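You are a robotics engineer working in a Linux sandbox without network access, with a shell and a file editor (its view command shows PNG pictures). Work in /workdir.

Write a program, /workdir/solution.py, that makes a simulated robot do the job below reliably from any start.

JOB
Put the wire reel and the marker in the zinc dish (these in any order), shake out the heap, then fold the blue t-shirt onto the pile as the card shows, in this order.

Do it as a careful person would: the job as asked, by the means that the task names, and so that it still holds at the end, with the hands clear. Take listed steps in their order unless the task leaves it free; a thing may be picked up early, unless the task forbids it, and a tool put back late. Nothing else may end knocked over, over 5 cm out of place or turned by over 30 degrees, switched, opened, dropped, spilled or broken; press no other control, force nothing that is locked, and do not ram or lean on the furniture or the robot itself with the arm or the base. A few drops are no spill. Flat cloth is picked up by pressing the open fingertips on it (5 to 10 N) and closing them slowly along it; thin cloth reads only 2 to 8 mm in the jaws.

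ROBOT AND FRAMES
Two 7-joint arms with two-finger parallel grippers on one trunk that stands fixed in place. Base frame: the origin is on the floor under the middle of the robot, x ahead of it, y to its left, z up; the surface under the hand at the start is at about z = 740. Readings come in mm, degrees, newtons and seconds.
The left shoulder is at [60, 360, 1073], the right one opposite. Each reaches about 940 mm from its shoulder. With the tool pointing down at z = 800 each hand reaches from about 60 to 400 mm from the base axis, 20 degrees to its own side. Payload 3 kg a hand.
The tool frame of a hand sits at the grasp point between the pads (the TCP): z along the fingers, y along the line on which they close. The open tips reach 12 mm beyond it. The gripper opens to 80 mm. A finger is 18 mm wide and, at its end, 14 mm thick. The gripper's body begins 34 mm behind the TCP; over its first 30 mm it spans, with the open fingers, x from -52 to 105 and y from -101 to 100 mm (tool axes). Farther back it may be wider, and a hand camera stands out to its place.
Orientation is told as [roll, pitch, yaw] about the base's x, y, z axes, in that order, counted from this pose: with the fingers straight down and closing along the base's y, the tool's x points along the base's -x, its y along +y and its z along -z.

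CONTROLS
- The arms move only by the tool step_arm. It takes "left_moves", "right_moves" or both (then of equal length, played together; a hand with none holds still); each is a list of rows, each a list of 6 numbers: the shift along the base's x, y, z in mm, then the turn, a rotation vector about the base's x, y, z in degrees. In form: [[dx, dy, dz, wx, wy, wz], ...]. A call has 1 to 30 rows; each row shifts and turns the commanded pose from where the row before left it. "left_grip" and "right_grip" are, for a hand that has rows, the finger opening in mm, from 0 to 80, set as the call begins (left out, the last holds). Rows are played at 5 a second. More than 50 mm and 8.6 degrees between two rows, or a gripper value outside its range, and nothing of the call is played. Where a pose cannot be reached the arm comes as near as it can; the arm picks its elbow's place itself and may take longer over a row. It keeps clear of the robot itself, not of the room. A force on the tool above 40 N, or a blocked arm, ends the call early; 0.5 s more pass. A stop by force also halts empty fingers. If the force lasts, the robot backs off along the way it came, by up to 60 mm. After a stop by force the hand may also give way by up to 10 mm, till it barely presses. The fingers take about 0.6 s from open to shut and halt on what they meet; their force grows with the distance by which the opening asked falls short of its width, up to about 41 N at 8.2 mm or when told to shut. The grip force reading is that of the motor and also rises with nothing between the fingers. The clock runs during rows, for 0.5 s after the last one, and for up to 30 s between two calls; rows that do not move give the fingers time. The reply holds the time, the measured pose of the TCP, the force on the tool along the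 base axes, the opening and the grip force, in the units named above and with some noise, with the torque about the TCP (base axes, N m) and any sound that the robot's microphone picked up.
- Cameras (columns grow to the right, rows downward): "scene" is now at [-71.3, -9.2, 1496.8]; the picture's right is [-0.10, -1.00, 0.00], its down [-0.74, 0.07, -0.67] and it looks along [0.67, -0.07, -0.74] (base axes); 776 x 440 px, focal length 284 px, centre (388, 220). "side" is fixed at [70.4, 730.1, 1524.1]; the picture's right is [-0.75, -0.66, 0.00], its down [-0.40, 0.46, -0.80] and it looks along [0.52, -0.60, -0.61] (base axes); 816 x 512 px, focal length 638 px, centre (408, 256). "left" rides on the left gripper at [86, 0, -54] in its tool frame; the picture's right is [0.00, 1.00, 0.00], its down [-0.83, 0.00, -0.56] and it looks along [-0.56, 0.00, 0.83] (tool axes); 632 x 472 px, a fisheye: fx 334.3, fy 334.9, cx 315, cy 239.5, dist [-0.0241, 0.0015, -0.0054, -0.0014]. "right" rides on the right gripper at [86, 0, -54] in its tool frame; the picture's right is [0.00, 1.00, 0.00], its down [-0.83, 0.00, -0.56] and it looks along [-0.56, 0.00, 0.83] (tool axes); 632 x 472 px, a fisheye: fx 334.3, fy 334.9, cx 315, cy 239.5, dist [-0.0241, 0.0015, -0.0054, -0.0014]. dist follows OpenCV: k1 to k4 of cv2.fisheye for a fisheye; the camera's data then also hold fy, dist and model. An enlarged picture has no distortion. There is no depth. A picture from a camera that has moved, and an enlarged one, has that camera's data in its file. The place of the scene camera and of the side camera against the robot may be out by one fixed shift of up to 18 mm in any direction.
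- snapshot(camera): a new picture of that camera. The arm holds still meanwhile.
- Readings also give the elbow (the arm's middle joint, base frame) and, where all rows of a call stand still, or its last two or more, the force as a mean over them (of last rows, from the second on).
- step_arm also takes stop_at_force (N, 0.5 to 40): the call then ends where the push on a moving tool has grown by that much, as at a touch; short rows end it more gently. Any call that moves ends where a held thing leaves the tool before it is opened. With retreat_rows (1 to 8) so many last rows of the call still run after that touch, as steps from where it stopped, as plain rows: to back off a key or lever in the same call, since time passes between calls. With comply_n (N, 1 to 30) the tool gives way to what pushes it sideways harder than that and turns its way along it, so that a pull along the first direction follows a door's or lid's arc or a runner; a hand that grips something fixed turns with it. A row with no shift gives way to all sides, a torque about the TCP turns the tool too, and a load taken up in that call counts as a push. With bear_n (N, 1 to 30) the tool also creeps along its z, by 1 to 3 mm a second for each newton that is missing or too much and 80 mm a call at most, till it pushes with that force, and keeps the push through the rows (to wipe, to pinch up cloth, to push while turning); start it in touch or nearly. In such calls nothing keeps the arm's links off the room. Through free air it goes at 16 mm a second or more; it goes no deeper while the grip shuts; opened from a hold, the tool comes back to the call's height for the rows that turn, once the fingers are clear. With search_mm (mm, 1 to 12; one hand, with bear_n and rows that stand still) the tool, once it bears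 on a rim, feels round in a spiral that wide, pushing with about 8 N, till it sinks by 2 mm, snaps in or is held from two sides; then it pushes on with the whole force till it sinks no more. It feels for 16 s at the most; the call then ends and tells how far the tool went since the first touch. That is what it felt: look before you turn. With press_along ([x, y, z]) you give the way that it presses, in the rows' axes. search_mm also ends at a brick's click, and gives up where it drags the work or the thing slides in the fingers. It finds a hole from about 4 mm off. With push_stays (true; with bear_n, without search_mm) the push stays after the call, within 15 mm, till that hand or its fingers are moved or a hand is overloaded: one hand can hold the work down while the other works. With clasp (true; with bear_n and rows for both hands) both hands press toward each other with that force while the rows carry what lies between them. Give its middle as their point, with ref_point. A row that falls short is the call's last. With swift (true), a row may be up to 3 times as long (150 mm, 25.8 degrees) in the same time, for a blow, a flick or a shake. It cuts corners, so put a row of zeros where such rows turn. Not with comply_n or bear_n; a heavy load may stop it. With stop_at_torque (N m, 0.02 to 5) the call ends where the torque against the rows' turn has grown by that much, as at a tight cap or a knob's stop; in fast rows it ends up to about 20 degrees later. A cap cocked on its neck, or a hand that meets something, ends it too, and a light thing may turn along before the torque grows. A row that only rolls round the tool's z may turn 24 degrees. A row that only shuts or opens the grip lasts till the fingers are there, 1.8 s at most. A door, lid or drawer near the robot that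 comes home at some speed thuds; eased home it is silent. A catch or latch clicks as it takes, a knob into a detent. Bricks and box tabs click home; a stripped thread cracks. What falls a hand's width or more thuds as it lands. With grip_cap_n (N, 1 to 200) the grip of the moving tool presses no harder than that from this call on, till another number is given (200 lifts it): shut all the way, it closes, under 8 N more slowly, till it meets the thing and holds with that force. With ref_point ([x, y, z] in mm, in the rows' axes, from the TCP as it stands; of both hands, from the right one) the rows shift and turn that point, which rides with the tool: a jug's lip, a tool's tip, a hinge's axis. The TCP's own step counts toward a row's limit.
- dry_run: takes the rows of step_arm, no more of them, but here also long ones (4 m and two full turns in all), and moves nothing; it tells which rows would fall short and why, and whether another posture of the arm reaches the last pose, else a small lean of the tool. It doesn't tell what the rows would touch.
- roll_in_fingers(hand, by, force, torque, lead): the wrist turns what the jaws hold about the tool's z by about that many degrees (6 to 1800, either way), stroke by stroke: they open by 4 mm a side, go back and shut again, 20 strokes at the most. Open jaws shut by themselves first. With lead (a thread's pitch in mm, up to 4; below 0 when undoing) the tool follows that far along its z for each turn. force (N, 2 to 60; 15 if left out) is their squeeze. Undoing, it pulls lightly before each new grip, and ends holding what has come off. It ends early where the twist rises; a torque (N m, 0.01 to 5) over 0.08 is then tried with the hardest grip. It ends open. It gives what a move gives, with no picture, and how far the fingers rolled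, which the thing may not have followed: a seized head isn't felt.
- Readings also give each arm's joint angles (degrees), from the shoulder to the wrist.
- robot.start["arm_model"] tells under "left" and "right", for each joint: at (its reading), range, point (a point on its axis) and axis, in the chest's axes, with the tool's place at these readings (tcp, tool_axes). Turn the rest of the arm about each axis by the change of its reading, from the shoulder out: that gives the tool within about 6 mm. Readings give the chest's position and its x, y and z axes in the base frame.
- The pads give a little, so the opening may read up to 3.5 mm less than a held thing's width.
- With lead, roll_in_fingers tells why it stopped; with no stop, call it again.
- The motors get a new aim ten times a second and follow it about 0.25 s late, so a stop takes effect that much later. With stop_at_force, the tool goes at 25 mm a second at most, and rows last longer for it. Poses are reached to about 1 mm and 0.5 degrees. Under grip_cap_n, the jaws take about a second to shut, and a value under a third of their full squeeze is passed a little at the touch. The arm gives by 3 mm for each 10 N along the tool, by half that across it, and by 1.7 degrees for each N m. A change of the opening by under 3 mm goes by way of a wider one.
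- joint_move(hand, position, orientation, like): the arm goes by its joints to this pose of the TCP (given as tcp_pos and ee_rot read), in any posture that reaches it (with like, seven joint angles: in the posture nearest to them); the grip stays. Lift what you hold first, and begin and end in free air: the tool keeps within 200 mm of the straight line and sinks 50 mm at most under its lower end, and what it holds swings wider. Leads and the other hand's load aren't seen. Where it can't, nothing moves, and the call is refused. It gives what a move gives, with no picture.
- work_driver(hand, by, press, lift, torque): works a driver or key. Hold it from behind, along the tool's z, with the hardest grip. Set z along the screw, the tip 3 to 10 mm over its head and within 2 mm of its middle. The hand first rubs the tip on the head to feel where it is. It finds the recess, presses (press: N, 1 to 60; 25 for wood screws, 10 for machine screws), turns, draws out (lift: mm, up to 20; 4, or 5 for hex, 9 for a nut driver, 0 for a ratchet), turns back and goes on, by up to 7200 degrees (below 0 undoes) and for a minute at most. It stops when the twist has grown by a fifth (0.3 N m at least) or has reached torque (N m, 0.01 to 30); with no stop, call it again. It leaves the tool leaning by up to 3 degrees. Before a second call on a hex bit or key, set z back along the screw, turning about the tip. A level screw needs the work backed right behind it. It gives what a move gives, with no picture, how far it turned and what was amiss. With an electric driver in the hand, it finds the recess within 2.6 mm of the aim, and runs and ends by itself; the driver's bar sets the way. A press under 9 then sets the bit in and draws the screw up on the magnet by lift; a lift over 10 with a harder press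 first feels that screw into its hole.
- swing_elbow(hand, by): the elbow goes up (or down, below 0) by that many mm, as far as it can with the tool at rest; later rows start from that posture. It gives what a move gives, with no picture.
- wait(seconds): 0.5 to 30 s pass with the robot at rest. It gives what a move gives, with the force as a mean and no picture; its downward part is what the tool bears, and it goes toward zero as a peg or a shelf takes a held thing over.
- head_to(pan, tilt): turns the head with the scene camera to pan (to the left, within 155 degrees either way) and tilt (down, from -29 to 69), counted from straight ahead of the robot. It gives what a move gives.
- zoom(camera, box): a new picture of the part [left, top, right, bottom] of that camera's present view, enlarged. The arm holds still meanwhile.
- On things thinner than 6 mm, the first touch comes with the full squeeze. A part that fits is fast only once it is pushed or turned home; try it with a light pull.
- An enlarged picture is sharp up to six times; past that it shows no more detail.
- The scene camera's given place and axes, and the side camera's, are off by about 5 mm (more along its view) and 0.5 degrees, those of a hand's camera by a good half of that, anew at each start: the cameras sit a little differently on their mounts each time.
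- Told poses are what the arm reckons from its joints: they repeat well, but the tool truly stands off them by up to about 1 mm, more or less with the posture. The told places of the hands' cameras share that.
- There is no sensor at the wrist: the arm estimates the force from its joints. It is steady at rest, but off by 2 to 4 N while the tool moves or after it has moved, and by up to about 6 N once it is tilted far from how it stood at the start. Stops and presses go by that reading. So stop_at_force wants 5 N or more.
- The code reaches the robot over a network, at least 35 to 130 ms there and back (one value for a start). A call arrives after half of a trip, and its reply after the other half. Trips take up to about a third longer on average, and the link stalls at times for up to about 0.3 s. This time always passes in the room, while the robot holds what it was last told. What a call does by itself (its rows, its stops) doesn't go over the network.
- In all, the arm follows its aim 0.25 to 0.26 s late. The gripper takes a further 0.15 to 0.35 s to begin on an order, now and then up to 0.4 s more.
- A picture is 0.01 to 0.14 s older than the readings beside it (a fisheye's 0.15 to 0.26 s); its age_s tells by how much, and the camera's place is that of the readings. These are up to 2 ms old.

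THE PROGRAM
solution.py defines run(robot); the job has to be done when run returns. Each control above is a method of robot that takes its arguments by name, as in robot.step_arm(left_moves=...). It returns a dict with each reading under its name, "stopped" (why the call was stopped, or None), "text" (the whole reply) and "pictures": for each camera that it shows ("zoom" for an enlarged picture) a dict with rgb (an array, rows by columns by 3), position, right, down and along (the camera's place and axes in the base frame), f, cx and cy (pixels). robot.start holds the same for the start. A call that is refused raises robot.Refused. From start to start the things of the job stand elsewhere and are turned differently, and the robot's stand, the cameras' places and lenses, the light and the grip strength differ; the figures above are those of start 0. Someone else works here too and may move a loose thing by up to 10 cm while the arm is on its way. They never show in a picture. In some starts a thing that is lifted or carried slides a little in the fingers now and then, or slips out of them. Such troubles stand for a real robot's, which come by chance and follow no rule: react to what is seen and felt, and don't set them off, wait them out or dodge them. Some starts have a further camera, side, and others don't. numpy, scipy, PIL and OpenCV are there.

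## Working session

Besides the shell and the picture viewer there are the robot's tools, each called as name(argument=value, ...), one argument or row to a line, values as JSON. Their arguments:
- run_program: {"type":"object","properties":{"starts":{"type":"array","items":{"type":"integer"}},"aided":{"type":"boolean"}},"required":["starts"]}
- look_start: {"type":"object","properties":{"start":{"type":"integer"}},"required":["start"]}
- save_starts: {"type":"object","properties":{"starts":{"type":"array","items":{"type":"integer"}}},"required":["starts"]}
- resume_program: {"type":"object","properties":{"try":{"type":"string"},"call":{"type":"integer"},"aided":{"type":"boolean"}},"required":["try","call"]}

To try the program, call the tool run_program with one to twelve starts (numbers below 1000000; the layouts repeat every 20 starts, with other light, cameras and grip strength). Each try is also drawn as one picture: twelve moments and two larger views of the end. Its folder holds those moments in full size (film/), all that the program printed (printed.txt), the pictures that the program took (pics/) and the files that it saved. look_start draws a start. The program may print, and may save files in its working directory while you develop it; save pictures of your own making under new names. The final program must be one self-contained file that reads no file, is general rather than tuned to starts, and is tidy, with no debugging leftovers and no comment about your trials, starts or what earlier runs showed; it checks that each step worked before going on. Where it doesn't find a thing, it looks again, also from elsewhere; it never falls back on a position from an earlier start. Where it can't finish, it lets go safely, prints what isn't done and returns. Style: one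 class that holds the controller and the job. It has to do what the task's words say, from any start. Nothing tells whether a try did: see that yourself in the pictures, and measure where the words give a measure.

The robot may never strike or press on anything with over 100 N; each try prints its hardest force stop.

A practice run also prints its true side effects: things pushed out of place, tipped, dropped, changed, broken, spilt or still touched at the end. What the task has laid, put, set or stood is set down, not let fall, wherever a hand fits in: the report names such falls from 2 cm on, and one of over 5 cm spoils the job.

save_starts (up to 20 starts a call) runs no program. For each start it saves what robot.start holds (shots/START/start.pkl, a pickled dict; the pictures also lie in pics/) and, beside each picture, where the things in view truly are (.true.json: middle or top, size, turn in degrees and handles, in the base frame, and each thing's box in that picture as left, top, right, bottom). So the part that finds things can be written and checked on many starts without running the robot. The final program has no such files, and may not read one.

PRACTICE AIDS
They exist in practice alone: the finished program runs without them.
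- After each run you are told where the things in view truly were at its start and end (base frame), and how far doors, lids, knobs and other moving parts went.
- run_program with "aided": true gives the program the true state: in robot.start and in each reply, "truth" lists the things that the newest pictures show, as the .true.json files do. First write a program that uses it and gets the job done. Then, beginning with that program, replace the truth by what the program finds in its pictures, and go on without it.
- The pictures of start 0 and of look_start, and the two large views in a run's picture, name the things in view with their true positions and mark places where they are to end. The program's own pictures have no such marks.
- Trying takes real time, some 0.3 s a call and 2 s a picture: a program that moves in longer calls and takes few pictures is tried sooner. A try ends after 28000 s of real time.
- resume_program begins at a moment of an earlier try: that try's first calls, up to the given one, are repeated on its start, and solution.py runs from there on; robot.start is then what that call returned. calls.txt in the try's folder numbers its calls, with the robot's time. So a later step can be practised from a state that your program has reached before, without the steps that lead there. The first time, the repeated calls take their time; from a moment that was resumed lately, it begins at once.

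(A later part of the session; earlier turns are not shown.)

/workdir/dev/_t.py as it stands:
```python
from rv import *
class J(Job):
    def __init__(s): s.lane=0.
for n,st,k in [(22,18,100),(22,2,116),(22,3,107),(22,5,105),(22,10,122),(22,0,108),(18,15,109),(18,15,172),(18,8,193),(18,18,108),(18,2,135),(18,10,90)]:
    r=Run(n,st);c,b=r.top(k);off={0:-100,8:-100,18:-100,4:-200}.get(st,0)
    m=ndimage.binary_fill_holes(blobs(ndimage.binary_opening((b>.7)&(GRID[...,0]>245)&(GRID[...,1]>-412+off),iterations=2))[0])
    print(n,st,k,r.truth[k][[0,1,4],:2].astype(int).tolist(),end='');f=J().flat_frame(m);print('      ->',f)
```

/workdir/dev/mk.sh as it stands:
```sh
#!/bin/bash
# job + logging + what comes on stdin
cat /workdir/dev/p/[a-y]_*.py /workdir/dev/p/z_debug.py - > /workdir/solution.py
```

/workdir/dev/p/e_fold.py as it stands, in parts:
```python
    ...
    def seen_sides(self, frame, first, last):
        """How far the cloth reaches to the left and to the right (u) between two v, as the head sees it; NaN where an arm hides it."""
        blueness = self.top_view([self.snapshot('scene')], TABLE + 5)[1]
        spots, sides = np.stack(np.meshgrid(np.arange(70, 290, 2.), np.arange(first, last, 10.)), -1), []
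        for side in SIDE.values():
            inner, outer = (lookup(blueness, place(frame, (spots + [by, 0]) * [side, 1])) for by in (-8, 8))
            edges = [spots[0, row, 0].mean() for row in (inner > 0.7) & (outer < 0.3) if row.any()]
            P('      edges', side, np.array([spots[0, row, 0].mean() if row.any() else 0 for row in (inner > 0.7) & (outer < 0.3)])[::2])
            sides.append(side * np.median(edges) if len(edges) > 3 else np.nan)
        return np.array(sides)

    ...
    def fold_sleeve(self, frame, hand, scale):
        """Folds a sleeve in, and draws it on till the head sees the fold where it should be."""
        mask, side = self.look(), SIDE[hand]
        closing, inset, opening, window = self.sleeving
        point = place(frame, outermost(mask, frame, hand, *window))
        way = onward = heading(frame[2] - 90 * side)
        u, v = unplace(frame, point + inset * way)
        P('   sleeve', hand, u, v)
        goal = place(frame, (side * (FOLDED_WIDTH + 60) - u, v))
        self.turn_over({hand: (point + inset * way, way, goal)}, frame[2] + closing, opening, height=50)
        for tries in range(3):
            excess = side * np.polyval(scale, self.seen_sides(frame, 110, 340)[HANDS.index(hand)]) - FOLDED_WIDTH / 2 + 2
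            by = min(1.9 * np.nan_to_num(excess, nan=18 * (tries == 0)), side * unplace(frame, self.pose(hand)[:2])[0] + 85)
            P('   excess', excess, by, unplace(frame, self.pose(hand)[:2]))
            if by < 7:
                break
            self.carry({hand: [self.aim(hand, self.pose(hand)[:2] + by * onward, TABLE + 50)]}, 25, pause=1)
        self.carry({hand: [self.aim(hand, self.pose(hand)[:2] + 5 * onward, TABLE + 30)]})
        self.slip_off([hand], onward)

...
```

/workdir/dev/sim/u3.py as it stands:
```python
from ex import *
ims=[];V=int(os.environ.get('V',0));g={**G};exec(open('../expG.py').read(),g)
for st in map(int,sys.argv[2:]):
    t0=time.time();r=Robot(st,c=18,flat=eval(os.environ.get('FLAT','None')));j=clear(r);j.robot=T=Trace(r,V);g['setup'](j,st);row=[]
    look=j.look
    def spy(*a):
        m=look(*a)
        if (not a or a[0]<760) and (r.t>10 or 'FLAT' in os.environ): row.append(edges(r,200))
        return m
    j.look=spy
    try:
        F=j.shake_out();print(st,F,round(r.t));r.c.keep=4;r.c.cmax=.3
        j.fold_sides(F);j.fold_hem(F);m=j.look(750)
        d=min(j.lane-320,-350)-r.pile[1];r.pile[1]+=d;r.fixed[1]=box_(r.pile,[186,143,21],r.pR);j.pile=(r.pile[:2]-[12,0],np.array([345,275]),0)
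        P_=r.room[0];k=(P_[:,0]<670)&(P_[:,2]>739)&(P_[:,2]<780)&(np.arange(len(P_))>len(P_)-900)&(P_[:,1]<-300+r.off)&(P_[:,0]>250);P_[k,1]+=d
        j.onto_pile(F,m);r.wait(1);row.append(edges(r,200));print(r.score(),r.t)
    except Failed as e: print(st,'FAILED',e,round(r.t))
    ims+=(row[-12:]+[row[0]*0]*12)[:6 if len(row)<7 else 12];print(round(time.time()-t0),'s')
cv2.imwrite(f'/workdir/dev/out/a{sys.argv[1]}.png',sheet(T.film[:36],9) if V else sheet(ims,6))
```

```bash
cd /workdir/dev; python3 - <<'E'
s=open('p/e_fold.py').read()
s=s.replace("""        for tries in range(3):
            excess""","""        for tries in range(4):
            excess""")
s=s.replace("by = min(1.9 * np.nan_to_num(excess, nan=18 * (tries == 0)), side","by = min(1.7 * np.nan_to_num(excess, nan=18 * (tries == 0)), 45, side")
s=s.replace("side * np.median(edges) if","side * np.percentile(edges, 40) if")
open('p/e_fold.py','w').write(s)
E
(cat var.py; echo; cat expG.py) | ./mk.sh; python3 -c "import ast;ast.parse(open('/workdir/solution.py').read())"; cd sim; export OMP_NUM_THREADS=1; FLAT="(560,0,20,1)" timeout 400 python3 u3.py 1 18 2>&1 | tail -30
```

```text
   flat [171, -11, 1] [476, 478, 480] 1.0 -0.2 0.3 3.4
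18 [171.07987117 -11.15205807   0.60769963] 133
      edges 1 [243, 243, 243, 243, 243, 245, 245]
      edges -1 [233, 233, 233, 233, 233, 233, 233]
   scale [238, -238] [243, -233]
   sleeve left 228.8 269.4
      edges 1 [191, 185, 179, 171, 162, 0, 0, 0, 0, 0, 0, 0]
      edges -1 [215, 222, 247, 247, 249, 249, 247, 243, 239, 233, 233, 233]
   excess 31.4 45 [109, 269]
      edges 1 [171, 169, 157, 147, 134, 120, 121, 0, 126, 128, 128, 128]
      edges -1 [216, 222, 247, 247, 249, 247, 247, 243, 239, 233, 233, 233]
   excess -14.0 -23.8 [64, 269]
   sleeve right -229.9 238.9
      edges 1 [195, 191, 179, 167, 149, 141, 130, 130, 131, 129, 131, 129]
      edges -1 [161, 157, 149, 143, 0, 0, 0, 0, 0, 0, 0, 0]
   excess 18.6 31.6 [-108, 239]
      edges 1 [195, 189, 180, 167, 149, 141, 131, 131, 131, 129, 130, 131]
      edges -1 [117, 113, 113, 0, 0, 0, 0, 0, 0, 0, 0, 0]
   excess -19.0 -32.3 [-76, 239]
   corner left [233, 607] [239, 661]
   corner right [-231, 623] [-240, 662]
   corner left [207, 120] [207, 120]
   corner right [-219, 234] [-219, 234]
   corner left [195, 111] [195, 111]
   strip [178, 190, 184, 174, 170, 160, 138, 126, 124, 124, 124, 124, 122, 120, 120] [-138, -150, -146, -144, -142, -144, -146, -146, -140, -136, -132, -124, -122, -120, -120]
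   hem [112, 663] [-114, 668]
   packet [133, 338] [-123, 348] [180, 198, 194, 184, 176, 172, 166, 158, 128, 0] [-138, -150, -146, -140, -142, -142, -144, -150, -150, -90]
   near 291.7 342.8
{'far': -48, 'near': 28, 'left': 52, 'right': 15, 'top': 28, 'printup': 1.0, 'neck': [120.0, -5.0], 'indish': [True, True]} 256.30080000007126
42 s
```

run_program(
  starts=[18,7,5,17,0,8,2,3,15,10,1,4],
  aided=true,
)

```text
start 18: the program ran to its end; ended at 327 s after 219 calls; force stops 3, the hardest at 40 N; side effects: none; picture: runs/023_start18/film.png
truly, at the start (base frame, mm): wire reel middle [386.0, 72.0, 754.0], turned 49.0 degrees; odds dish top [763.0, -625.0, 744.0], turned -90.0 degrees; marker middle [469.0, -391.0, 749.0], turned 72.0 degrees; blue t-shirt middle [541.0, -136.0, 784.0], its own corners (two of the hem, then the upper outer ends) [[533.0, -43.0, 743.0], [559.0, -147.0, 742.0], [415.0, -56.0, 752.0], [600.0, -68.0, 741.0]], the middle of its top edge [509.0, -246.0, 744.0], 12% lying open; red towel middle [677.0, 370.0, 760.0], its own corners [[638.0, 365.0, 741.0], [599.0, 300.0, 762.0], [626.0, 327.0, 772.0], [707.0, 493.0, 741.0]], 25% lying open
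truly, at the end (base frame, mm): wire reel middle [786.0, -627.0, 758.0], turned 44.0 degrees; odds dish top [763.0, -625.0, 744.0], turned -90.0 degrees; marker middle [731.0, -627.0, 753.0], turned -90.0 degrees; blue t-shirt middle [456.0, -656.0, 789.0], its own corners (two of the hem, then the upper outer ends) [[565.0, -493.0, 747.0], [583.0, -808.0, 777.0], [522.0, -641.0, 784.0], [547.0, -603.0, 790.0]], the middle of its top edge [648.0, -650.0, 781.0], 33% lying open

start 7: the program ran to its end; ended at 415 s after 284 calls; force stops 1, the hardest at 40 N; side effects: none; picture: runs/023_start7/film.png
truly, at the start (base frame, mm): wire reel middle [416.0, 174.0, 754.0], turned 64.0 degrees; odds dish top [763.0, -525.0, 744.0], turned -90.0 degrees; marker middle [474.0, -283.0, 749.0], turned 51.0 degrees; blue t-shirt middle [496.0, -53.0, 784.0], its own corners (two of the hem, then the upper outer ends) [[503.0, -147.0, 743.0], [477.0, -43.0, 742.0], [621.0, -134.0, 752.0], [436.0, -122.0, 741.0]], the middle of its top edge [527.0, 56.0, 744.0], 12% lying open; red towel middle [677.0, 470.0, 760.0], its own corners [[639.0, 465.0, 741.0], [599.0, 400.0, 762.0], [626.0, 426.0, 772.0], [707.0, 592.0, 741.0]], 25% lying open; bent rod middle [625.0, 632.0, 762.0], turned -88.0 degrees
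truly, at the end (base frame, mm): wire reel middle [789.0, -534.0, 758.0], turned 58.0 degrees; odds dish top [763.0, -525.0, 744.0], turned -90.0 degrees; marker middle [733.0, -530.0, 753.0], turned 90.0 degrees; blue t-shirt middle [470.0, -579.0, 794.0], its own corners (two of the hem, then the upper outer ends) [[551.0, -459.0, 793.0], [568.0, -717.0, 784.0], [598.0, -632.0, 780.0], [550.0, -519.0, 782.0]], the middle of its top edge [655.0, -605.0, 780.0], 31% lying open
the shirt slipped out or the hand met something

start 5: the program ran to its end; ended at 348 s after 223 calls; force stops 4, the hardest at 40 N; side effects: none; picture: runs/023_start5/film.png
truly, at the start (base frame, mm): wire reel middle [431.0, 153.0, 754.0], turned 69.0 degrees; odds dish top [763.0, -525.0, 744.0], turned -90.0 degrees; marker middle [397.0, -280.0, 749.0], turned 59.0 degrees; blue t-shirt middle [541.0, -36.0, 784.0], its own corners (two of the hem, then the upper outer ends) [[533.0, 57.0, 743.0], [559.0, -47.0, 742.0], [415.0, 44.0, 752.0], [600.0, 32.0, 741.0]], the middle of its top edge [509.0, -146.0, 744.0], 12% lying open; red towel middle [677.0, 470.0, 760.0], its own corners [[638.0, 465.0, 741.0], [599.0, 400.0, 762.0], [626.0, 427.0, 772.0], [707.0, 593.0, 741.0]], 25% lying open
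truly, at the end (base frame, mm): wire reel middle [789.0, -528.0, 758.0], turned 68.0 degrees; odds dish top [763.0, -525.0, 744.0], turned -90.0 degrees; marker middle [734.0, -526.0, 753.0], turned 90.0 degrees; blue t-shirt middle [477.0, -564.0, 793.0], its own corners (two of the hem, then the upper outer ends) [[521.0, -476.0, 800.0], [531.0, -722.0, 768.0], [583.0, -608.0, 786.0], [572.0, -497.0, 783.0]], the middle of its top edge [661.0, -526.0, 748.0], 32% lying open

start 17: the program ran to its end; ended at 351 s after 219 calls; force stops 2, the hardest at 40 N; side effects: none; picture: runs/023_start17/film.png
truly, at the start (base frame, mm): wire reel middle [447.0, 187.0, 754.0], turned 108.0 degrees; odds dish top [763.0, -525.0, 744.0], turned -90.0 degrees; marker middle [446.0, -284.0, 749.0], turned 93.0 degrees; blue t-shirt middle [496.0, -53.0, 784.0], its own corners (two of the hem, then the upper outer ends) [[503.0, -147.0, 743.0], [477.0, -43.0, 742.0], [621.0, -133.0, 752.0], [436.0, -122.0, 741.0]], the middle of its top edge [527.0, 56.0, 744.0], 12% lying open; red towel middle [677.0, 470.0, 760.0], its own corners [[638.0, 465.0, 741.0], [599.0, 400.0, 762.0], [626.0, 427.0, 772.0], [707.0, 593.0, 741.0]], 25% lying open
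truly, at the end (base frame, mm): wire reel middle [792.0, -522.0, 758.0], turned 106.0 degrees; odds dish top [763.0, -525.0, 744.0], turned -90.0 degrees; marker middle [734.0, -520.0, 753.0], turned 90.0 degrees; blue t-shirt middle [469.0, -570.0, 787.0], its own corners (two of the hem, then the upper outer ends) [[551.0, -359.0, 746.0], [579.0, -724.0, 756.0], [579.0, -618.0, 782.0], [550.0, -489.0, 794.0]], the middle of its top edge [661.0, -586.0, 767.0], 35% lying open

start 0: the program ran to its end; ended at 414 s after 266 calls; force stops 3, the hardest at 40 N; side effects: none; picture: runs/023_start0/film.png
truly, at the start (base frame, mm): wire reel middle [384.0, 66.0, 754.0], turned 73.0 degrees; odds dish top [763.0, -625.0, 744.0], turned -90.0 degrees; marker middle [492.0, -398.0, 749.0], turned 52.0 degrees; blue t-shirt middle [496.0, -153.0, 784.0], its own corners (two of the hem, then the upper outer ends) [[503.0, -247.0, 743.0], [477.0, -143.0, 742.0], [621.0, -234.0, 752.0], [436.0, -222.0, 741.0]], the middle of its top edge [527.0, -44.0, 744.0], 12% lying open; red towel middle [677.0, 370.0, 760.0], its own corners [[639.0, 365.0, 741.0], [599.0, 300.0, 762.0], [626.0, 326.0, 772.0], [707.0, 492.0, 741.0]], 25% lying open; clamp strap middle [503.0, 539.0, 756.0], turned 2.0 degrees; wing nut middle [426.0, 539.0, 759.0], turned -50.0 degrees; bent rod middle [625.0, 532.0, 762.0], turned -88.0 degrees
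truly, at the end (base frame, mm): wire reel middle [784.0, -624.0, 758.0], turned 71.0 degrees; odds dish top [763.0, -625.0, 744.0], turned -90.0 degrees; marker middle [731.0, -624.0, 753.0], turned -91.0 degrees; blue t-shirt middle [454.0, -685.0, 798.0], its own corners (two of the hem, then the upper outer ends) [[559.0, -560.0, 795.0], [603.0, -798.0, 802.0], [448.0, -783.0, 796.0], [325.0, -529.0, 800.0]], the middle of its top edge [629.0, -700.0, 781.0], 27% lying open

start 8: the program ran to its end; ended at 358 s after 222 calls; force stops 1, the hardest at 40 N; side effects: none; picture: runs/023_start8/film.png
truly, at the start (base frame, mm): wire reel middle [414.0, 55.0, 754.0], turned 66.0 degrees; odds dish top [763.0, -625.0, 744.0], turned -90.0 degrees; marker middle [478.0, -376.0, 749.0], turned 88.0 degrees; blue t-shirt middle [496.0, -153.0, 784.0], its own corners (two of the hem, then the upper outer ends) [[503.0, -247.0, 743.0], [477.0, -143.0, 742.0], [621.0, -234.0, 752.0], [436.0, -222.0, 741.0]], the middle of its top edge [527.0, -44.0, 744.0], 12% lying open; red towel middle [677.0, 370.0, 760.0], its own corners [[639.0, 365.0, 741.0], [599.0, 300.0, 762.0], [626.0, 326.0, 772.0], [707.0, 492.0, 741.0]], 25% lying open
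truly, at the end (base frame, mm): wire reel middle [787.0, -634.0, 758.0], turned 60.0 degrees; odds dish top [757.0, -625.0, 744.0], turned -90.0 degrees; marker middle [729.0, -630.0, 753.0], turned -89.0 degrees; blue t-shirt middle [490.0, -696.0, 786.0], its own corners (two of the hem, then the upper outer ends) [[604.0, -541.0, 787.0], [579.0, -824.0, 741.0], [609.0, -821.0, 775.0], [536.0, -615.0, 791.0]], the middle of its top edge [666.0, -697.0, 765.0], 33% lying open

start 2: the program ran to its end; ended at 440 s after 270 calls; force stops 3, the hardest at 40 N; side effects: none; picture: runs/023_start2/film.png
truly, at the start (base frame, mm): wire reel middle [415.0, 139.0, 754.0], turned 75.0 degrees; odds dish top [763.0, -525.0, 744.0], turned -90.0 degrees; marker middle [479.0, -296.0, 749.0], turned 60.0 degrees; blue t-shirt middle [541.0, -36.0, 784.0], its own corners (two of the hem, then the upper outer ends) [[533.0, 57.0, 743.0], [559.0, -47.0, 742.0], [415.0, 44.0, 752.0], [600.0, 32.0, 741.0]], the middle of its top edge [509.0, -146.0, 744.0], 12% lying open; red towel middle [677.0, 470.0, 760.0], its own corners [[638.0, 465.0, 741.0], [599.0, 400.0, 762.0], [626.0, 427.0, 772.0], [707.0, 593.0, 741.0]], 25% lying open
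truly, at the end (base frame, mm): wire reel middle [793.0, -526.0, 758.0], turned 78.0 degrees; odds dish top [763.0, -525.0, 744.0], turned -90.0 degrees; marker middle [735.0, -514.0, 753.0], turned 89.0 degrees; blue t-shirt middle [490.0, -585.0, 785.0], its own corners (two of the hem, then the upper outer ends) [[592.0, -401.0, 753.0], [562.0, -706.0, 781.0], [612.0, -735.0, 749.0], [554.0, -519.0, 784.0]], the middle of its top edge [645.0, -558.0, 783.0], 33% lying open

start 3: the program ran to its end; ended at 356 s after 230 calls; force stops 9, the hardest at 40 N; side effects: work shirt is still touched; picture: runs/023_start3/film.png
truly, at the start (base frame, mm): wire reel middle [459.0, 185.0, 754.0], turned 94.0 degrees; odds dish top [763.0, -525.0, 744.0], turned -90.0 degrees; marker middle [465.0, -300.0, 749.0], turned 72.0 degrees; blue t-shirt middle [541.0, -36.0, 784.0], its own corners (two of the hem, then the upper outer ends) [[533.0, 57.0, 743.0], [559.0, -47.0, 742.0], [415.0, 44.0, 752.0], [600.0, 32.0, 741.0]], the middle of its top edge [509.0, -146.0, 744.0], 12% lying open; red towel middle [677.0, 470.0, 760.0], its own corners [[638.0, 465.0, 741.0], [599.0, 400.0, 762.0], [626.0, 427.0, 772.0], [707.0, 593.0, 741.0]], 25% lying open; bent rod middle [624.0, 632.0, 762.0], turned -88.0 degrees; clamp strap middle [503.0, 639.0, 756.0], turned 2.0 degrees; wing nut middle [426.0, 639.0, 759.0], turned -50.0 degrees; bent rod middle [624.0, 714.0, 762.0], turned -92.0 degrees; clamp strap middle [503.0, 714.0, 756.0], turned -3.0 degrees; rod board middle [551.0, 714.0, 749.0], turned -90.0 degrees; wing nut middle [426.0, 714.0, 759.0], turned -70.0 degrees
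truly, at the end (base frame, mm): wire reel middle [789.0, -526.0, 758.0], turned 93.0 degrees; odds dish top [763.0, -525.0, 744.0], turned -90.0 degrees; marker middle [732.0, -521.0, 753.0], turned 90.0 degrees; blue t-shirt middle [426.0, 1.0, 746.0], its own corners (two of the hem, then the upper outer ends) [[625.0, -102.0, 746.0], [334.0, -361.0, 765.0], [712.0, -112.0, 749.0], [307.0, 367.0, 750.0]], the middle of its top edge [538.0, 224.0, 742.0], 58% lying open; zinc dish middle [763.0, -525.0, 753.0], turned -90.0 degrees
the shirt could not be picked up

start 15: the program ran to its end; ended at 327 s after 203 calls; force stops 0; side effects: work shirt is still touched; picture: runs/023_start15/film.png
truly, at the start (base frame, mm): wire reel middle [453.0, 192.0, 754.0], turned 119.0 degrees; odds dish top [763.0, -525.0, 744.0], turned -90.0 degrees; marker middle [376.0, -295.0, 749.0], turned 79.0 degrees; blue t-shirt middle [496.0, -53.0, 784.0], its own corners (two of the hem, then the upper outer ends) [[503.0, -147.0, 743.0], [477.0, -43.0, 742.0], [621.0, -133.0, 752.0], [436.0, -122.0, 741.0]], the middle of its top edge [527.0, 56.0, 744.0], 12% lying open; red towel middle [677.0, 470.0, 760.0], its own corners [[638.0, 465.0, 741.0], [599.0, 400.0, 762.0], [626.0, 427.0, 772.0], [707.0, 593.0, 741.0]], 25% lying open
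truly, at the end (base frame, mm): wire reel middle [794.0, -530.0, 758.0], turned 118.0 degrees; odds dish top [763.0, -525.0, 744.0], turned -90.0 degrees; marker middle [733.0, -523.0, 753.0], turned 90.0 degrees; blue t-shirt middle [436.0, -10.0, 750.0], its own corners (two of the hem, then the upper outer ends) [[289.0, 393.0, 792.0], [582.0, 94.0, 747.0], [306.0, -365.0, 783.0], [725.0, 147.0, 744.0]], the middle of its top edge [592.0, -214.0, 742.0], 59% lying open; folded blue t-shirt middle [472.0, -576.0, 769.0], turned -89.0 degrees; folded blue t-shirt middle [490.0, -571.0, 749.0], turned -91.0 degrees; wing nut middle [426.0, 639.0, 759.0], turned -50.0 degrees; clamp strap middle [503.0, 639.0, 756.0], turned 2.0 degrees; wing nut middle [426.0, 714.0, 759.0], turned -70.0 degrees; red towel middle [677.0, 470.0, 760.0], its own corners [[638.0, 465.0, 741.0], [599.0, 400.0, 762.0], [626.0, 427.0, 772.0], [707.0, 593.0, 741.0]], 25% lying open; clamp strap middle [503.0, 714.0, 756.0], turned -3.0 degrees; bent rod middle [624.0, 632.0, 762.0], turned -88.0 degrees; rod board middle [551.0, 714.0, 749.0], turned -90.0 degrees

start 10: the program ran to its end; ended at 297 s after 180 calls; force stops 0; side effects: work shirt is still touched; picture: runs/023_start10/film.png
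truly, at the start (base frame, mm): wire reel middle [439.0, 192.0, 754.0], turned 117.0 degrees; odds dish top [763.0, -525.0, 744.0], turned -90.0 degrees; marker middle [451.0, -275.0, 749.0], turned 87.0 degrees; blue t-shirt middle [541.0, -36.0, 784.0], its own corners (two of the hem, then the upper outer ends) [[533.0, 57.0, 743.0], [559.0, -47.0, 742.0], [415.0, 44.0, 752.0], [600.0, 32.0, 741.0]], the middle of its top edge [509.0, -146.0, 744.0], 12% lying open; red towel middle [677.0, 470.0, 760.0], its own corners [[638.0, 465.0, 741.0], [599.0, 400.0, 762.0], [626.0, 427.0, 772.0], [707.0, 593.0, 741.0]], 25% lying open
truly, at the end (base frame, mm): wire reel middle [791.0, -529.0, 758.0], turned 113.0 degrees; odds dish top [763.0, -525.0, 744.0], turned -90.0 degrees; marker middle [737.0, -526.0, 753.0], turned 90.0 degrees; blue t-shirt middle [613.0, -41.0, 1292.0], its own corners (two of the hem, then the upper outer ends) [[655.0, -96.0, 940.0], [575.0, -132.0, 997.0], [696.0, -2.0, 1372.0], [536.0, 0.0, 1219.0]], the middle of its top edge [615.0, 3.0, 1561.0], 8% lying open; folded blue t-shirt middle [472.0, -576.0, 769.0], turned -89.0 degrees

start 1: the program ran to its end; ended at 351 s after 232 calls; force stops 2, the hardest at 43 N; side effects: shirt pile was pushed out of place; work shirt is still touched; picture: runs/023_start1/film.png
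truly, at the start (base frame, mm): wire reel middle [412.0, 139.0, 754.0], turned 101.0 degrees; odds dish top [763.0, -525.0, 744.0], turned -90.0 degrees; marker middle [460.0, -288.0, 749.0], turned 57.0 degrees; blue t-shirt middle [496.0, -53.0, 784.0], its own corners (two of the hem, then the upper outer ends) [[503.0, -147.0, 743.0], [477.0, -43.0, 742.0], [621.0, -134.0, 752.0], [436.0, -122.0, 741.0]], the middle of its top edge [527.0, 56.0, 744.0], 12% lying open; red towel middle [677.0, 470.0, 760.0], its own corners [[639.0, 465.0, 741.0], [599.0, 400.0, 762.0], [626.0, 426.0, 772.0], [707.0, 592.0, 741.0]], 25% lying open
truly, at the end (base frame, mm): wire reel middle [775.0, -527.0, 758.0], turned 100.0 degrees; odds dish top [755.0, -525.0, 744.0], turned -90.0 degrees; marker middle [718.0, -525.0, 753.0], turned 90.0 degrees; blue t-shirt middle [494.0, 15.0, 766.0], its own corners (two of the hem, then the upper outer ends) [[569.0, 181.0, 746.0], [547.0, -141.0, 742.0], [527.0, -35.0, 745.0], [535.0, 90.0, 758.0]], the middle of its top edge [668.0, -9.0, 742.0], 26% lying open; folded blue t-shirt middle [470.0, -358.0, 749.0], turned -92.0 degrees; folded blue t-shirt middle [453.0, -361.0, 769.0], turned -90.0 degrees

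start 4: the program ran to its end; ended at 291 s after 170 calls; force stops 0; side effects: work shirt is still touched; picture: runs/023_start4/film.png
truly, at the start (base frame, mm): wire reel middle [457.0, -33.0, 754.0], turned 98.0 degrees; odds dish top [763.0, -725.0, 744.0], turned -90.0 degrees; marker middle [430.0, -502.0, 749.0], turned 76.0 degrees; blue t-shirt middle [496.0, -253.0, 784.0], its own corners (two of the hem, then the upper outer ends) [[503.0, -347.0, 743.0], [477.0, -243.0, 742.0], [621.0, -334.0, 752.0], [436.0, -322.0, 741.0]], the middle of its top edge [527.0, -144.0, 744.0], 12% lying open; red towel middle [677.0, 270.0, 760.0], its own corners [[639.0, 265.0, 741.0], [599.0, 200.0, 762.0], [626.0, 226.0, 772.0], [707.0, 392.0, 741.0]], 25% lying open; bent rod middle [625.0, 432.0, 762.0], turned -88.0 degrees; clamp strap middle [503.0, 439.0, 756.0], turned 2.0 degrees; bent rod middle [625.0, 514.0, 762.0], turned -92.0 degrees; wing nut middle [426.0, 439.0, 759.0], turned -50.0 degrees
truly, at the end (base frame, mm): wire reel middle [787.0, -730.0, 758.0], turned 88.0 degrees; odds dish top [761.0, -725.0, 744.0], turned -90.0 degrees; marker middle [727.0, -730.0, 753.0], turned -90.0 degrees; blue t-shirt middle [439.0, -103.0, 751.0], its own corners (two of the hem, then the upper outer ends) [[290.0, 330.0, 792.0], [563.0, -27.0, 759.0], [290.0, -400.0, 785.0], [751.0, 49.0, 746.0]], the middle of its top edge [620.0, -309.0, 742.0], 67% lying open; wing nut middle [426.0, 514.0, 759.0], turned -70.0 degrees; clamp strap middle [503.0, 514.0, 756.0], turned -3.0 degrees; rod board middle [551.0, 514.0, 749.0], turned -90.0 degrees; bent rod middle [625.0, 432.0, 762.0], turned -88.0 degrees; clamp strap middle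 [503.0, 589.0, 756.0], turned 4.0 degrees; folded blue t-shirt middle [474.0, -766.0, 749.0], turned -89.0 degrees; folded blue t-shirt middle [459.0, -774.0, 769.0], turned -87.0 degrees; red towel middle [677.0, 269.0, 760.0], its own corners [[639.0, 263.0, 741.0], [606.0, 189.0, 763.0], [628.0, 223.0, 771.0], [708.0, 393.0, 741.0]], 25% lying open; bent rod middle [625.0, 514.0, 762.0], turned -92.0 degrees; bent rod middle [625.0, 596.0, 762.0], turned -89.0 degrees
```

```bash
cd /workdir/dev; cat dig.py; cat t.sh; cat rv.py; for s in 18 7 5 17; do echo == $s; grep -v '^#' /workdir/runs/023_start$s/log.txt | grep -v '^     shirt' | grep -v '^     !' | grep -v '      edges' | grep -v thing | cut -c1-260; done
```

```text
import re,sys
for s in sys.argv[2:]:
    L=open(f'/workdir/runs/{sys.argv[1]}_start{s}/log.txt').read().split('\n');print('==',s,L[0][4:80]);t='';o=''
    for l in L[1:]:
        m=re.match(r'#(\d+) t([\d.]+)\|(\d+) (\S+) (\S+)',l)
        if m:
            t=f'#{m[1]}|{m[3]}';w=re.findall(r' w([\d.]+)',l)
            if m[4].startswith(('take_lowest','grab<','pinch<')) and m[5]=='1' and float(w[0])<30 : o+=' w'+'/'.join(w)
            continue
        if l.startswith('   lowest'): x=re.findall(r'-?[\d.]+',l);o+=f' low{x[3]}({float(x[4]):.0f})'
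        elif l.startswith('   diagonal'): x=l.split();o+=f' D{float(x[1]):.0f}/{int(x[2])//1000}'
        elif l.startswith('   fits'): x=l.split();o+=f'\n {t} A{int(x[1])//1000} p{x[2]}'
        elif l.startswith('     !'): o+=' !'+re.sub(r'the readings.*|; the comm.*|stopped in row|the ','',l[7:])[:40]
        elif not l.startswith(('     shirt','   thing','   sag')): o+=' '+re.sub(r'(\d)\.\d\d\b',r'\1',l.strip().replace(', ',','))[:130]
    print(o[1:],t)
#!/bin/bash
cd /workdir/dev; (echo "from rv import *"; cat) > /workdir/dev/_t.py; OMP_NUM_THREADS=1 python3 _t.py
"""pictures of a real run by call number"""
import sys,re,glob;sys.path.insert(0,'/workdir/dev/sim');sys.path.insert(0,'/workdir/dev')
from ex import *
from cam import load as _load
def ld(p):
    c=_load(p)
    if 'dist' in c: c['dist']=np.array(c['dist'])
    return c
class Run:
    def __init__(s,n,st=None):
        s.d=f'/workdir/runs/{n:03d}_start{st}' if st is not None else '/workdir/runs/'+n;s.L=open(s.d+'/log.txt').read().split('\n');s.snap={};s.truth={};cnt={};t=None;s.st=st
        for i,l in enumerate(s.L):
            m=re.match(r'#(\d+) \S+ (\S*) snapshot (\w+)',l)
            if m:
                P=[p for p in sorted(glob.glob(f'{s.d}/pics/*_{m[3]}.png')) if '/000_' not in p];k=cnt.get(m[3],0);cnt[m[3]]=k+1
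                if k<len(P): s.snap[int(m[1])]=(m[2],m[3],P[k])
                if s.L[i+1].startswith('     shirt'): t=np.array([x.split(',') for x in s.L[i+1].split()[1:6]],float)
                s.truth[int(m[1])]=t
    def looks(s): return [k for k,v in s.snap.items() if v[0].startswith('overlook<look') and v[1]=='right']
    def pics(s,k): return [ld(s.snap[j][2]) for j in ((k-1,k) if s.snap[k][0].startswith('overlook') else (k,))]
    def top(s,k,z=743): return Job.top_view(s.pics(k),z)
    def img(s,k,x=(200,960),y=(-450,450),scale=1,z=743,marks=True,pts=()):
        c,b=s.top(k,z);c=c*(135/np.median(c[(abs(b)<.1)&(c[...,0]>5),0]));im=(255*np.clip(c[:,:,::-1]/200.,0,1)**.62).astype(np.uint8)
        a,b_=to_cells([x[0],y[0]]).astype(int),to_cells([x[1],y[1]]).astype(int);im=np.ascontiguousarray(im[a[0]:b_[0],a[1]:b_[1]][::-1,::-1]);im=cv2.resize(im,None,fx=scale,fy=scale,interpolation=cv2.INTER_CUBIC if scale>1 else cv2.INTER_AREA)
        f=lambda p:(int((y[1]-p[1])/CELL*scale),int((x[1]-p[0])/CELL*scale))
        if marks and s.truth[k] is not None:
            for p,col in zip(s.truth[k],[(0,255,0)]*2+[(0,255,255)]*2+[(0,0,255)]): cv2.circle(im,f(p),2,col,-1)
        for p in pts: cv2.drawMarker(im,f(p),(255,0,255),0,7,1)
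        cv2.putText(im,f'{s.st}#{k}',(2,12),0,.45,(0,0,0),1);return im
def out(ims,cols,name='a'): cv2.imwrite(f'/workdir/dev/out/{name}.png',sheet(ims,cols))
== 18
VAR 28 (215, 25, 10) (90, 12, 32, (0.3, 110, 290)) 0 8 40 (10, 50)
   fits 41031 0
   collar [503, -46, 274] 12.304623
   lowest 1277.84 [592, 46, 1276] 1.77
   lowest 885.8 [562, -101, 928] 0.5
   sag 62.5 683.4 694.74
   sag 43.8 694.7 700.2
   diagonal 692.97 182673
   fits 228912 602
   collar [638, 223, 223] 0.997817
   fits 301544 0
   flat [183, -8, -1] [466, 468, 468] 1.0 -0.32 -0.26 3.93
FLAT [183, -8, -1]
   scale [234, -233] [238, -232]
   sleeve left 268.36 244.77
   excess 49.53 45 [71, 244]
   excess 5.43 9.23 [26, 244]
   excess -5.1 -8.67 [17, 244]
   sleeve right -306.49 195.66
   excess 32.63 45 [-32, 195]
   excess 15.35 26.1 [12, 195]
   excess 2.64 4.49 [38, 195]
   corner left [202, 610] [231, 653]
   corner right [-194, 656] [-234, 663]
   strip [160, 152, 146, 142, 134, 132, 130, 126, 124, 122, 120, 116, 122, 134, 144] [-118, -126, -132, -136, -138, -144, -142, -142, -138, -138, -132, -128, -122, -116, -110]
   hem [122, 663] [-104, 678]
   pile [456, -658] [342, 270] 0.0
   pile [455, -658] [340, 270] 0.0
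   pile [455, -355] [341, 270] 0.0
   packet [108, 365] [-131, 338] [160, 156, 150, 146, 146, 144, 140, 132, 130, 126] [-126, -132, -138, -144, -150, -152, -156, -156, -166, -42]
   near 291.53 351.82
   pile [467, -350] [355, 326] -0.83
   pile [467, -662] [355, 310] 1.27
== 7
VAR 22 (206, 25, 10) (90, 20, 36, (0, 275, 305)) 1 8 40 (10, 50)
   fits 32425 0
   collar [540, -152, 96] 14.251812
   lowest 1237.64 [582, 55, 1223] 0.79
   lowest 995.3 [663, -76, 941] 0.96
   sag 63.6 673.2 685.11
   sag 53.2 685.0 693.21
   diagonal 684.11 132516
   fits 144712 0
   collar [567, 113, 211] 7.001362
   grab left [608, 21]
   lowest 886.13 [600, -112, 874] 2.01
   sag 5.65 738.1 738.19
   fits 75025 0
   collar [599, -22, 266] 11.004441
   grab left [687, -9]
   lowest 1138.42 [664, -79, 1095] 1.7
   lowest 903.7 [570, 66, 915] 0.57
   sag 79.2 697.4 715.16
   sag 53.25 715.4 723.28
   diagonal 706.79 196380
   fits 217144 432
   collar [608, -245, 133] 2.0201693
   fits 289406 0
   flat [206, -8, 2] [438, 442, 448] 1.0 1.85 1.68 10.27
FLAT [206, -8, 2]
   scale [218, -222] [240, -214]
   sleeve left 212.12 276.61
   excess 78.09 45 [128, 276]
   excess 50.39 45 [83, 275]
   excess 10.67 18.14 [38, 276]
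   excess -5.22 -8.87 [20, 275]
   sleeve right -202.39 300.1
   excess 87.32 45 [-137, 299]
   excess 55.36 45 [-92, 299]
   excess 24.74 42.07 [-47, 299]
   excess -0.64 -1.08 [-5, 299]
   corner left [214, 585] [226, 653]
   corner right [-198, 554] [-227, 646]
   strip [120, 148, 166, 146, 140, 122, 92, 98, 104, 108, 112, 112, 114, 120, 102] [-142, -154, -160, -138, -110, -100, -100, -102, -106, -108, -112, -112, -112, -110, -110]
   hem [116, 653] [-110, 666]
   pile [450, -568] [341, 270] -1.19
   pile [448, -564] [341, 270] -1.57
   pile [450, -354] [340, 271] -0.47
   packet [117, 348] [-109, 354] [124, 144, 164, 170, 150, 140, 134, 124, 124, 88] [-132, -148, -154, -154, -132, -120, -118, -118, -114, -104]
   near 286.37 350.88
   pile [470, -356] [377, 302] -3.18
   pile [476, -575] [377, 300] 0.0
== 5
VAR 28 (215, 25, 0) (0, 24, 36, (0, 150, 290)) 0 8 40 (28, 40)
   fits 39050 0
   collar [500, 52, -84] 12.186595
   lowest 1241.47 [566, 48, 1259] 0.64
   lowest 891.76 [587, -85, 912] 6.9
   sag 85.95 694.5 715.46
   sag 62.15 716.2 726.91
   diagonal 705.67 197973
   fits 210112 662
   collar [620, 227, 224] 1.1239327
   fits 286894 0
   flat [184, 2, 1] [448, 458, 462] 1.0 -0.59 -0.44 5.92
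FLAT [184, 2, 1]
   scale [226, -225] [212, -246]
   sleeve left 243.13 153.64
   excess nan 30.6 [96, 153]
   excess nan 0.0 [65, 153]
   sleeve right -234.88 246.07
   excess 56.49 45 [-103, 245]
   excess 28.92 45 [-59, 245]
   excess -10.67 -18.14 [-14, 246]
   corner left [231, 613] [228, 654]
   corner right [-204, 619] [-232, 651]
   strip [96, 92, 92, 100, 104, 112, 116, 118, 122, 124, 126, 128, 130, 128, 128] [-128, -140, -130, -98, -84, -86, -94, -102, -108, -116, -122, -122, -124, -128, -128]
   hem [114, 670] [-112, 667]
   pile [452, -573] [344, 274] 1.01
   pile [451, -572] [344, 274] 1.06
   pile [452, -360] [343, 273] 1.97
   packet [120, 329] [-106, 348] [118, 120, 122, 128, 130, 134, 136, 136, 130, 0] [-126, -138, -144, -130, -128, -128, -124, -122, -118, 0]
   near 295.15 338.56
   pile [475, -366] [384, 307] -1.2
   pile [476, -575] [385, 296] 0.77
== 17
VAR 22 (225, 25, 10) (90, 20, 36, (0, 210, 255)) 1 20 40 (28, 40)
   fits 31250 0
   collar [534, -143, 96] 13.993267
   lowest 1217.09 [612, -27, 1242] 1.07
   lowest 1003.12 [622, -30, 1009] 0.1
   sag 77.85 597.7 617.65
   sag 70.7 616.2 632.22
   diagonal 608.28 106344
   fits 127550 0
   collar [497, -217, 131] 7.391267
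   grab left [535, 128]
   lowest 885.0 [588, -34, 884] 0.55
   sag 62.4 721.0 731.72
   sag 53.0 731.2 738.84
   diagonal 731.25 217971
   fits 200900 359
   collar [634, 220, 224] 1.9022939
   fits 288769 0
   flat [181, 10, 0] [450, 452, 456] 1.0 0.06 0.05 3.29
FLAT [181, 10, 0]
   scale [226, -226] [223, -242]
   sleeve left 222.87 211.59
   excess 54.01 45 [116, 211]
   excess 13.18 22.41 [71, 211]
   excess -6.26 -10.64 [49, 211]
   sleeve right -251.0 212.35
   excess 31.07 45 [-89, 212]
   excess 9.29 15.8 [-44, 212]
   excess 1.32 2.25 [-29, 212]
   corner right [-194, 619] [-222, 657]
   strip [128, 118, 116, 104, 104, 110, 116, 122, 128, 134, 140, 146, 154, 164, 168] [-140, -142, -142, -142, -142, -140, -140, -138, -132, -124, -120, -112, -106, -96, -92]
   hem [148, 661] [-78, 690]
   pile [453, -568] [340, 270] 0.83
   pile [451, -566] [338, 270] 0.67
   pile [451, -360] [339, 271] 1.42
   packet [106, 339] [-120, 337] [138, 162, 124, 126, 132, 132, 130, 128, 124, 0] [-140, -142, -142, -142, -142, -142, -144, -144, -144, 0]
   near 294.32 337.92
   pile [460, -344] [360, 360] -3.8
   pile [458, -556] [362, 352] -4.41
```

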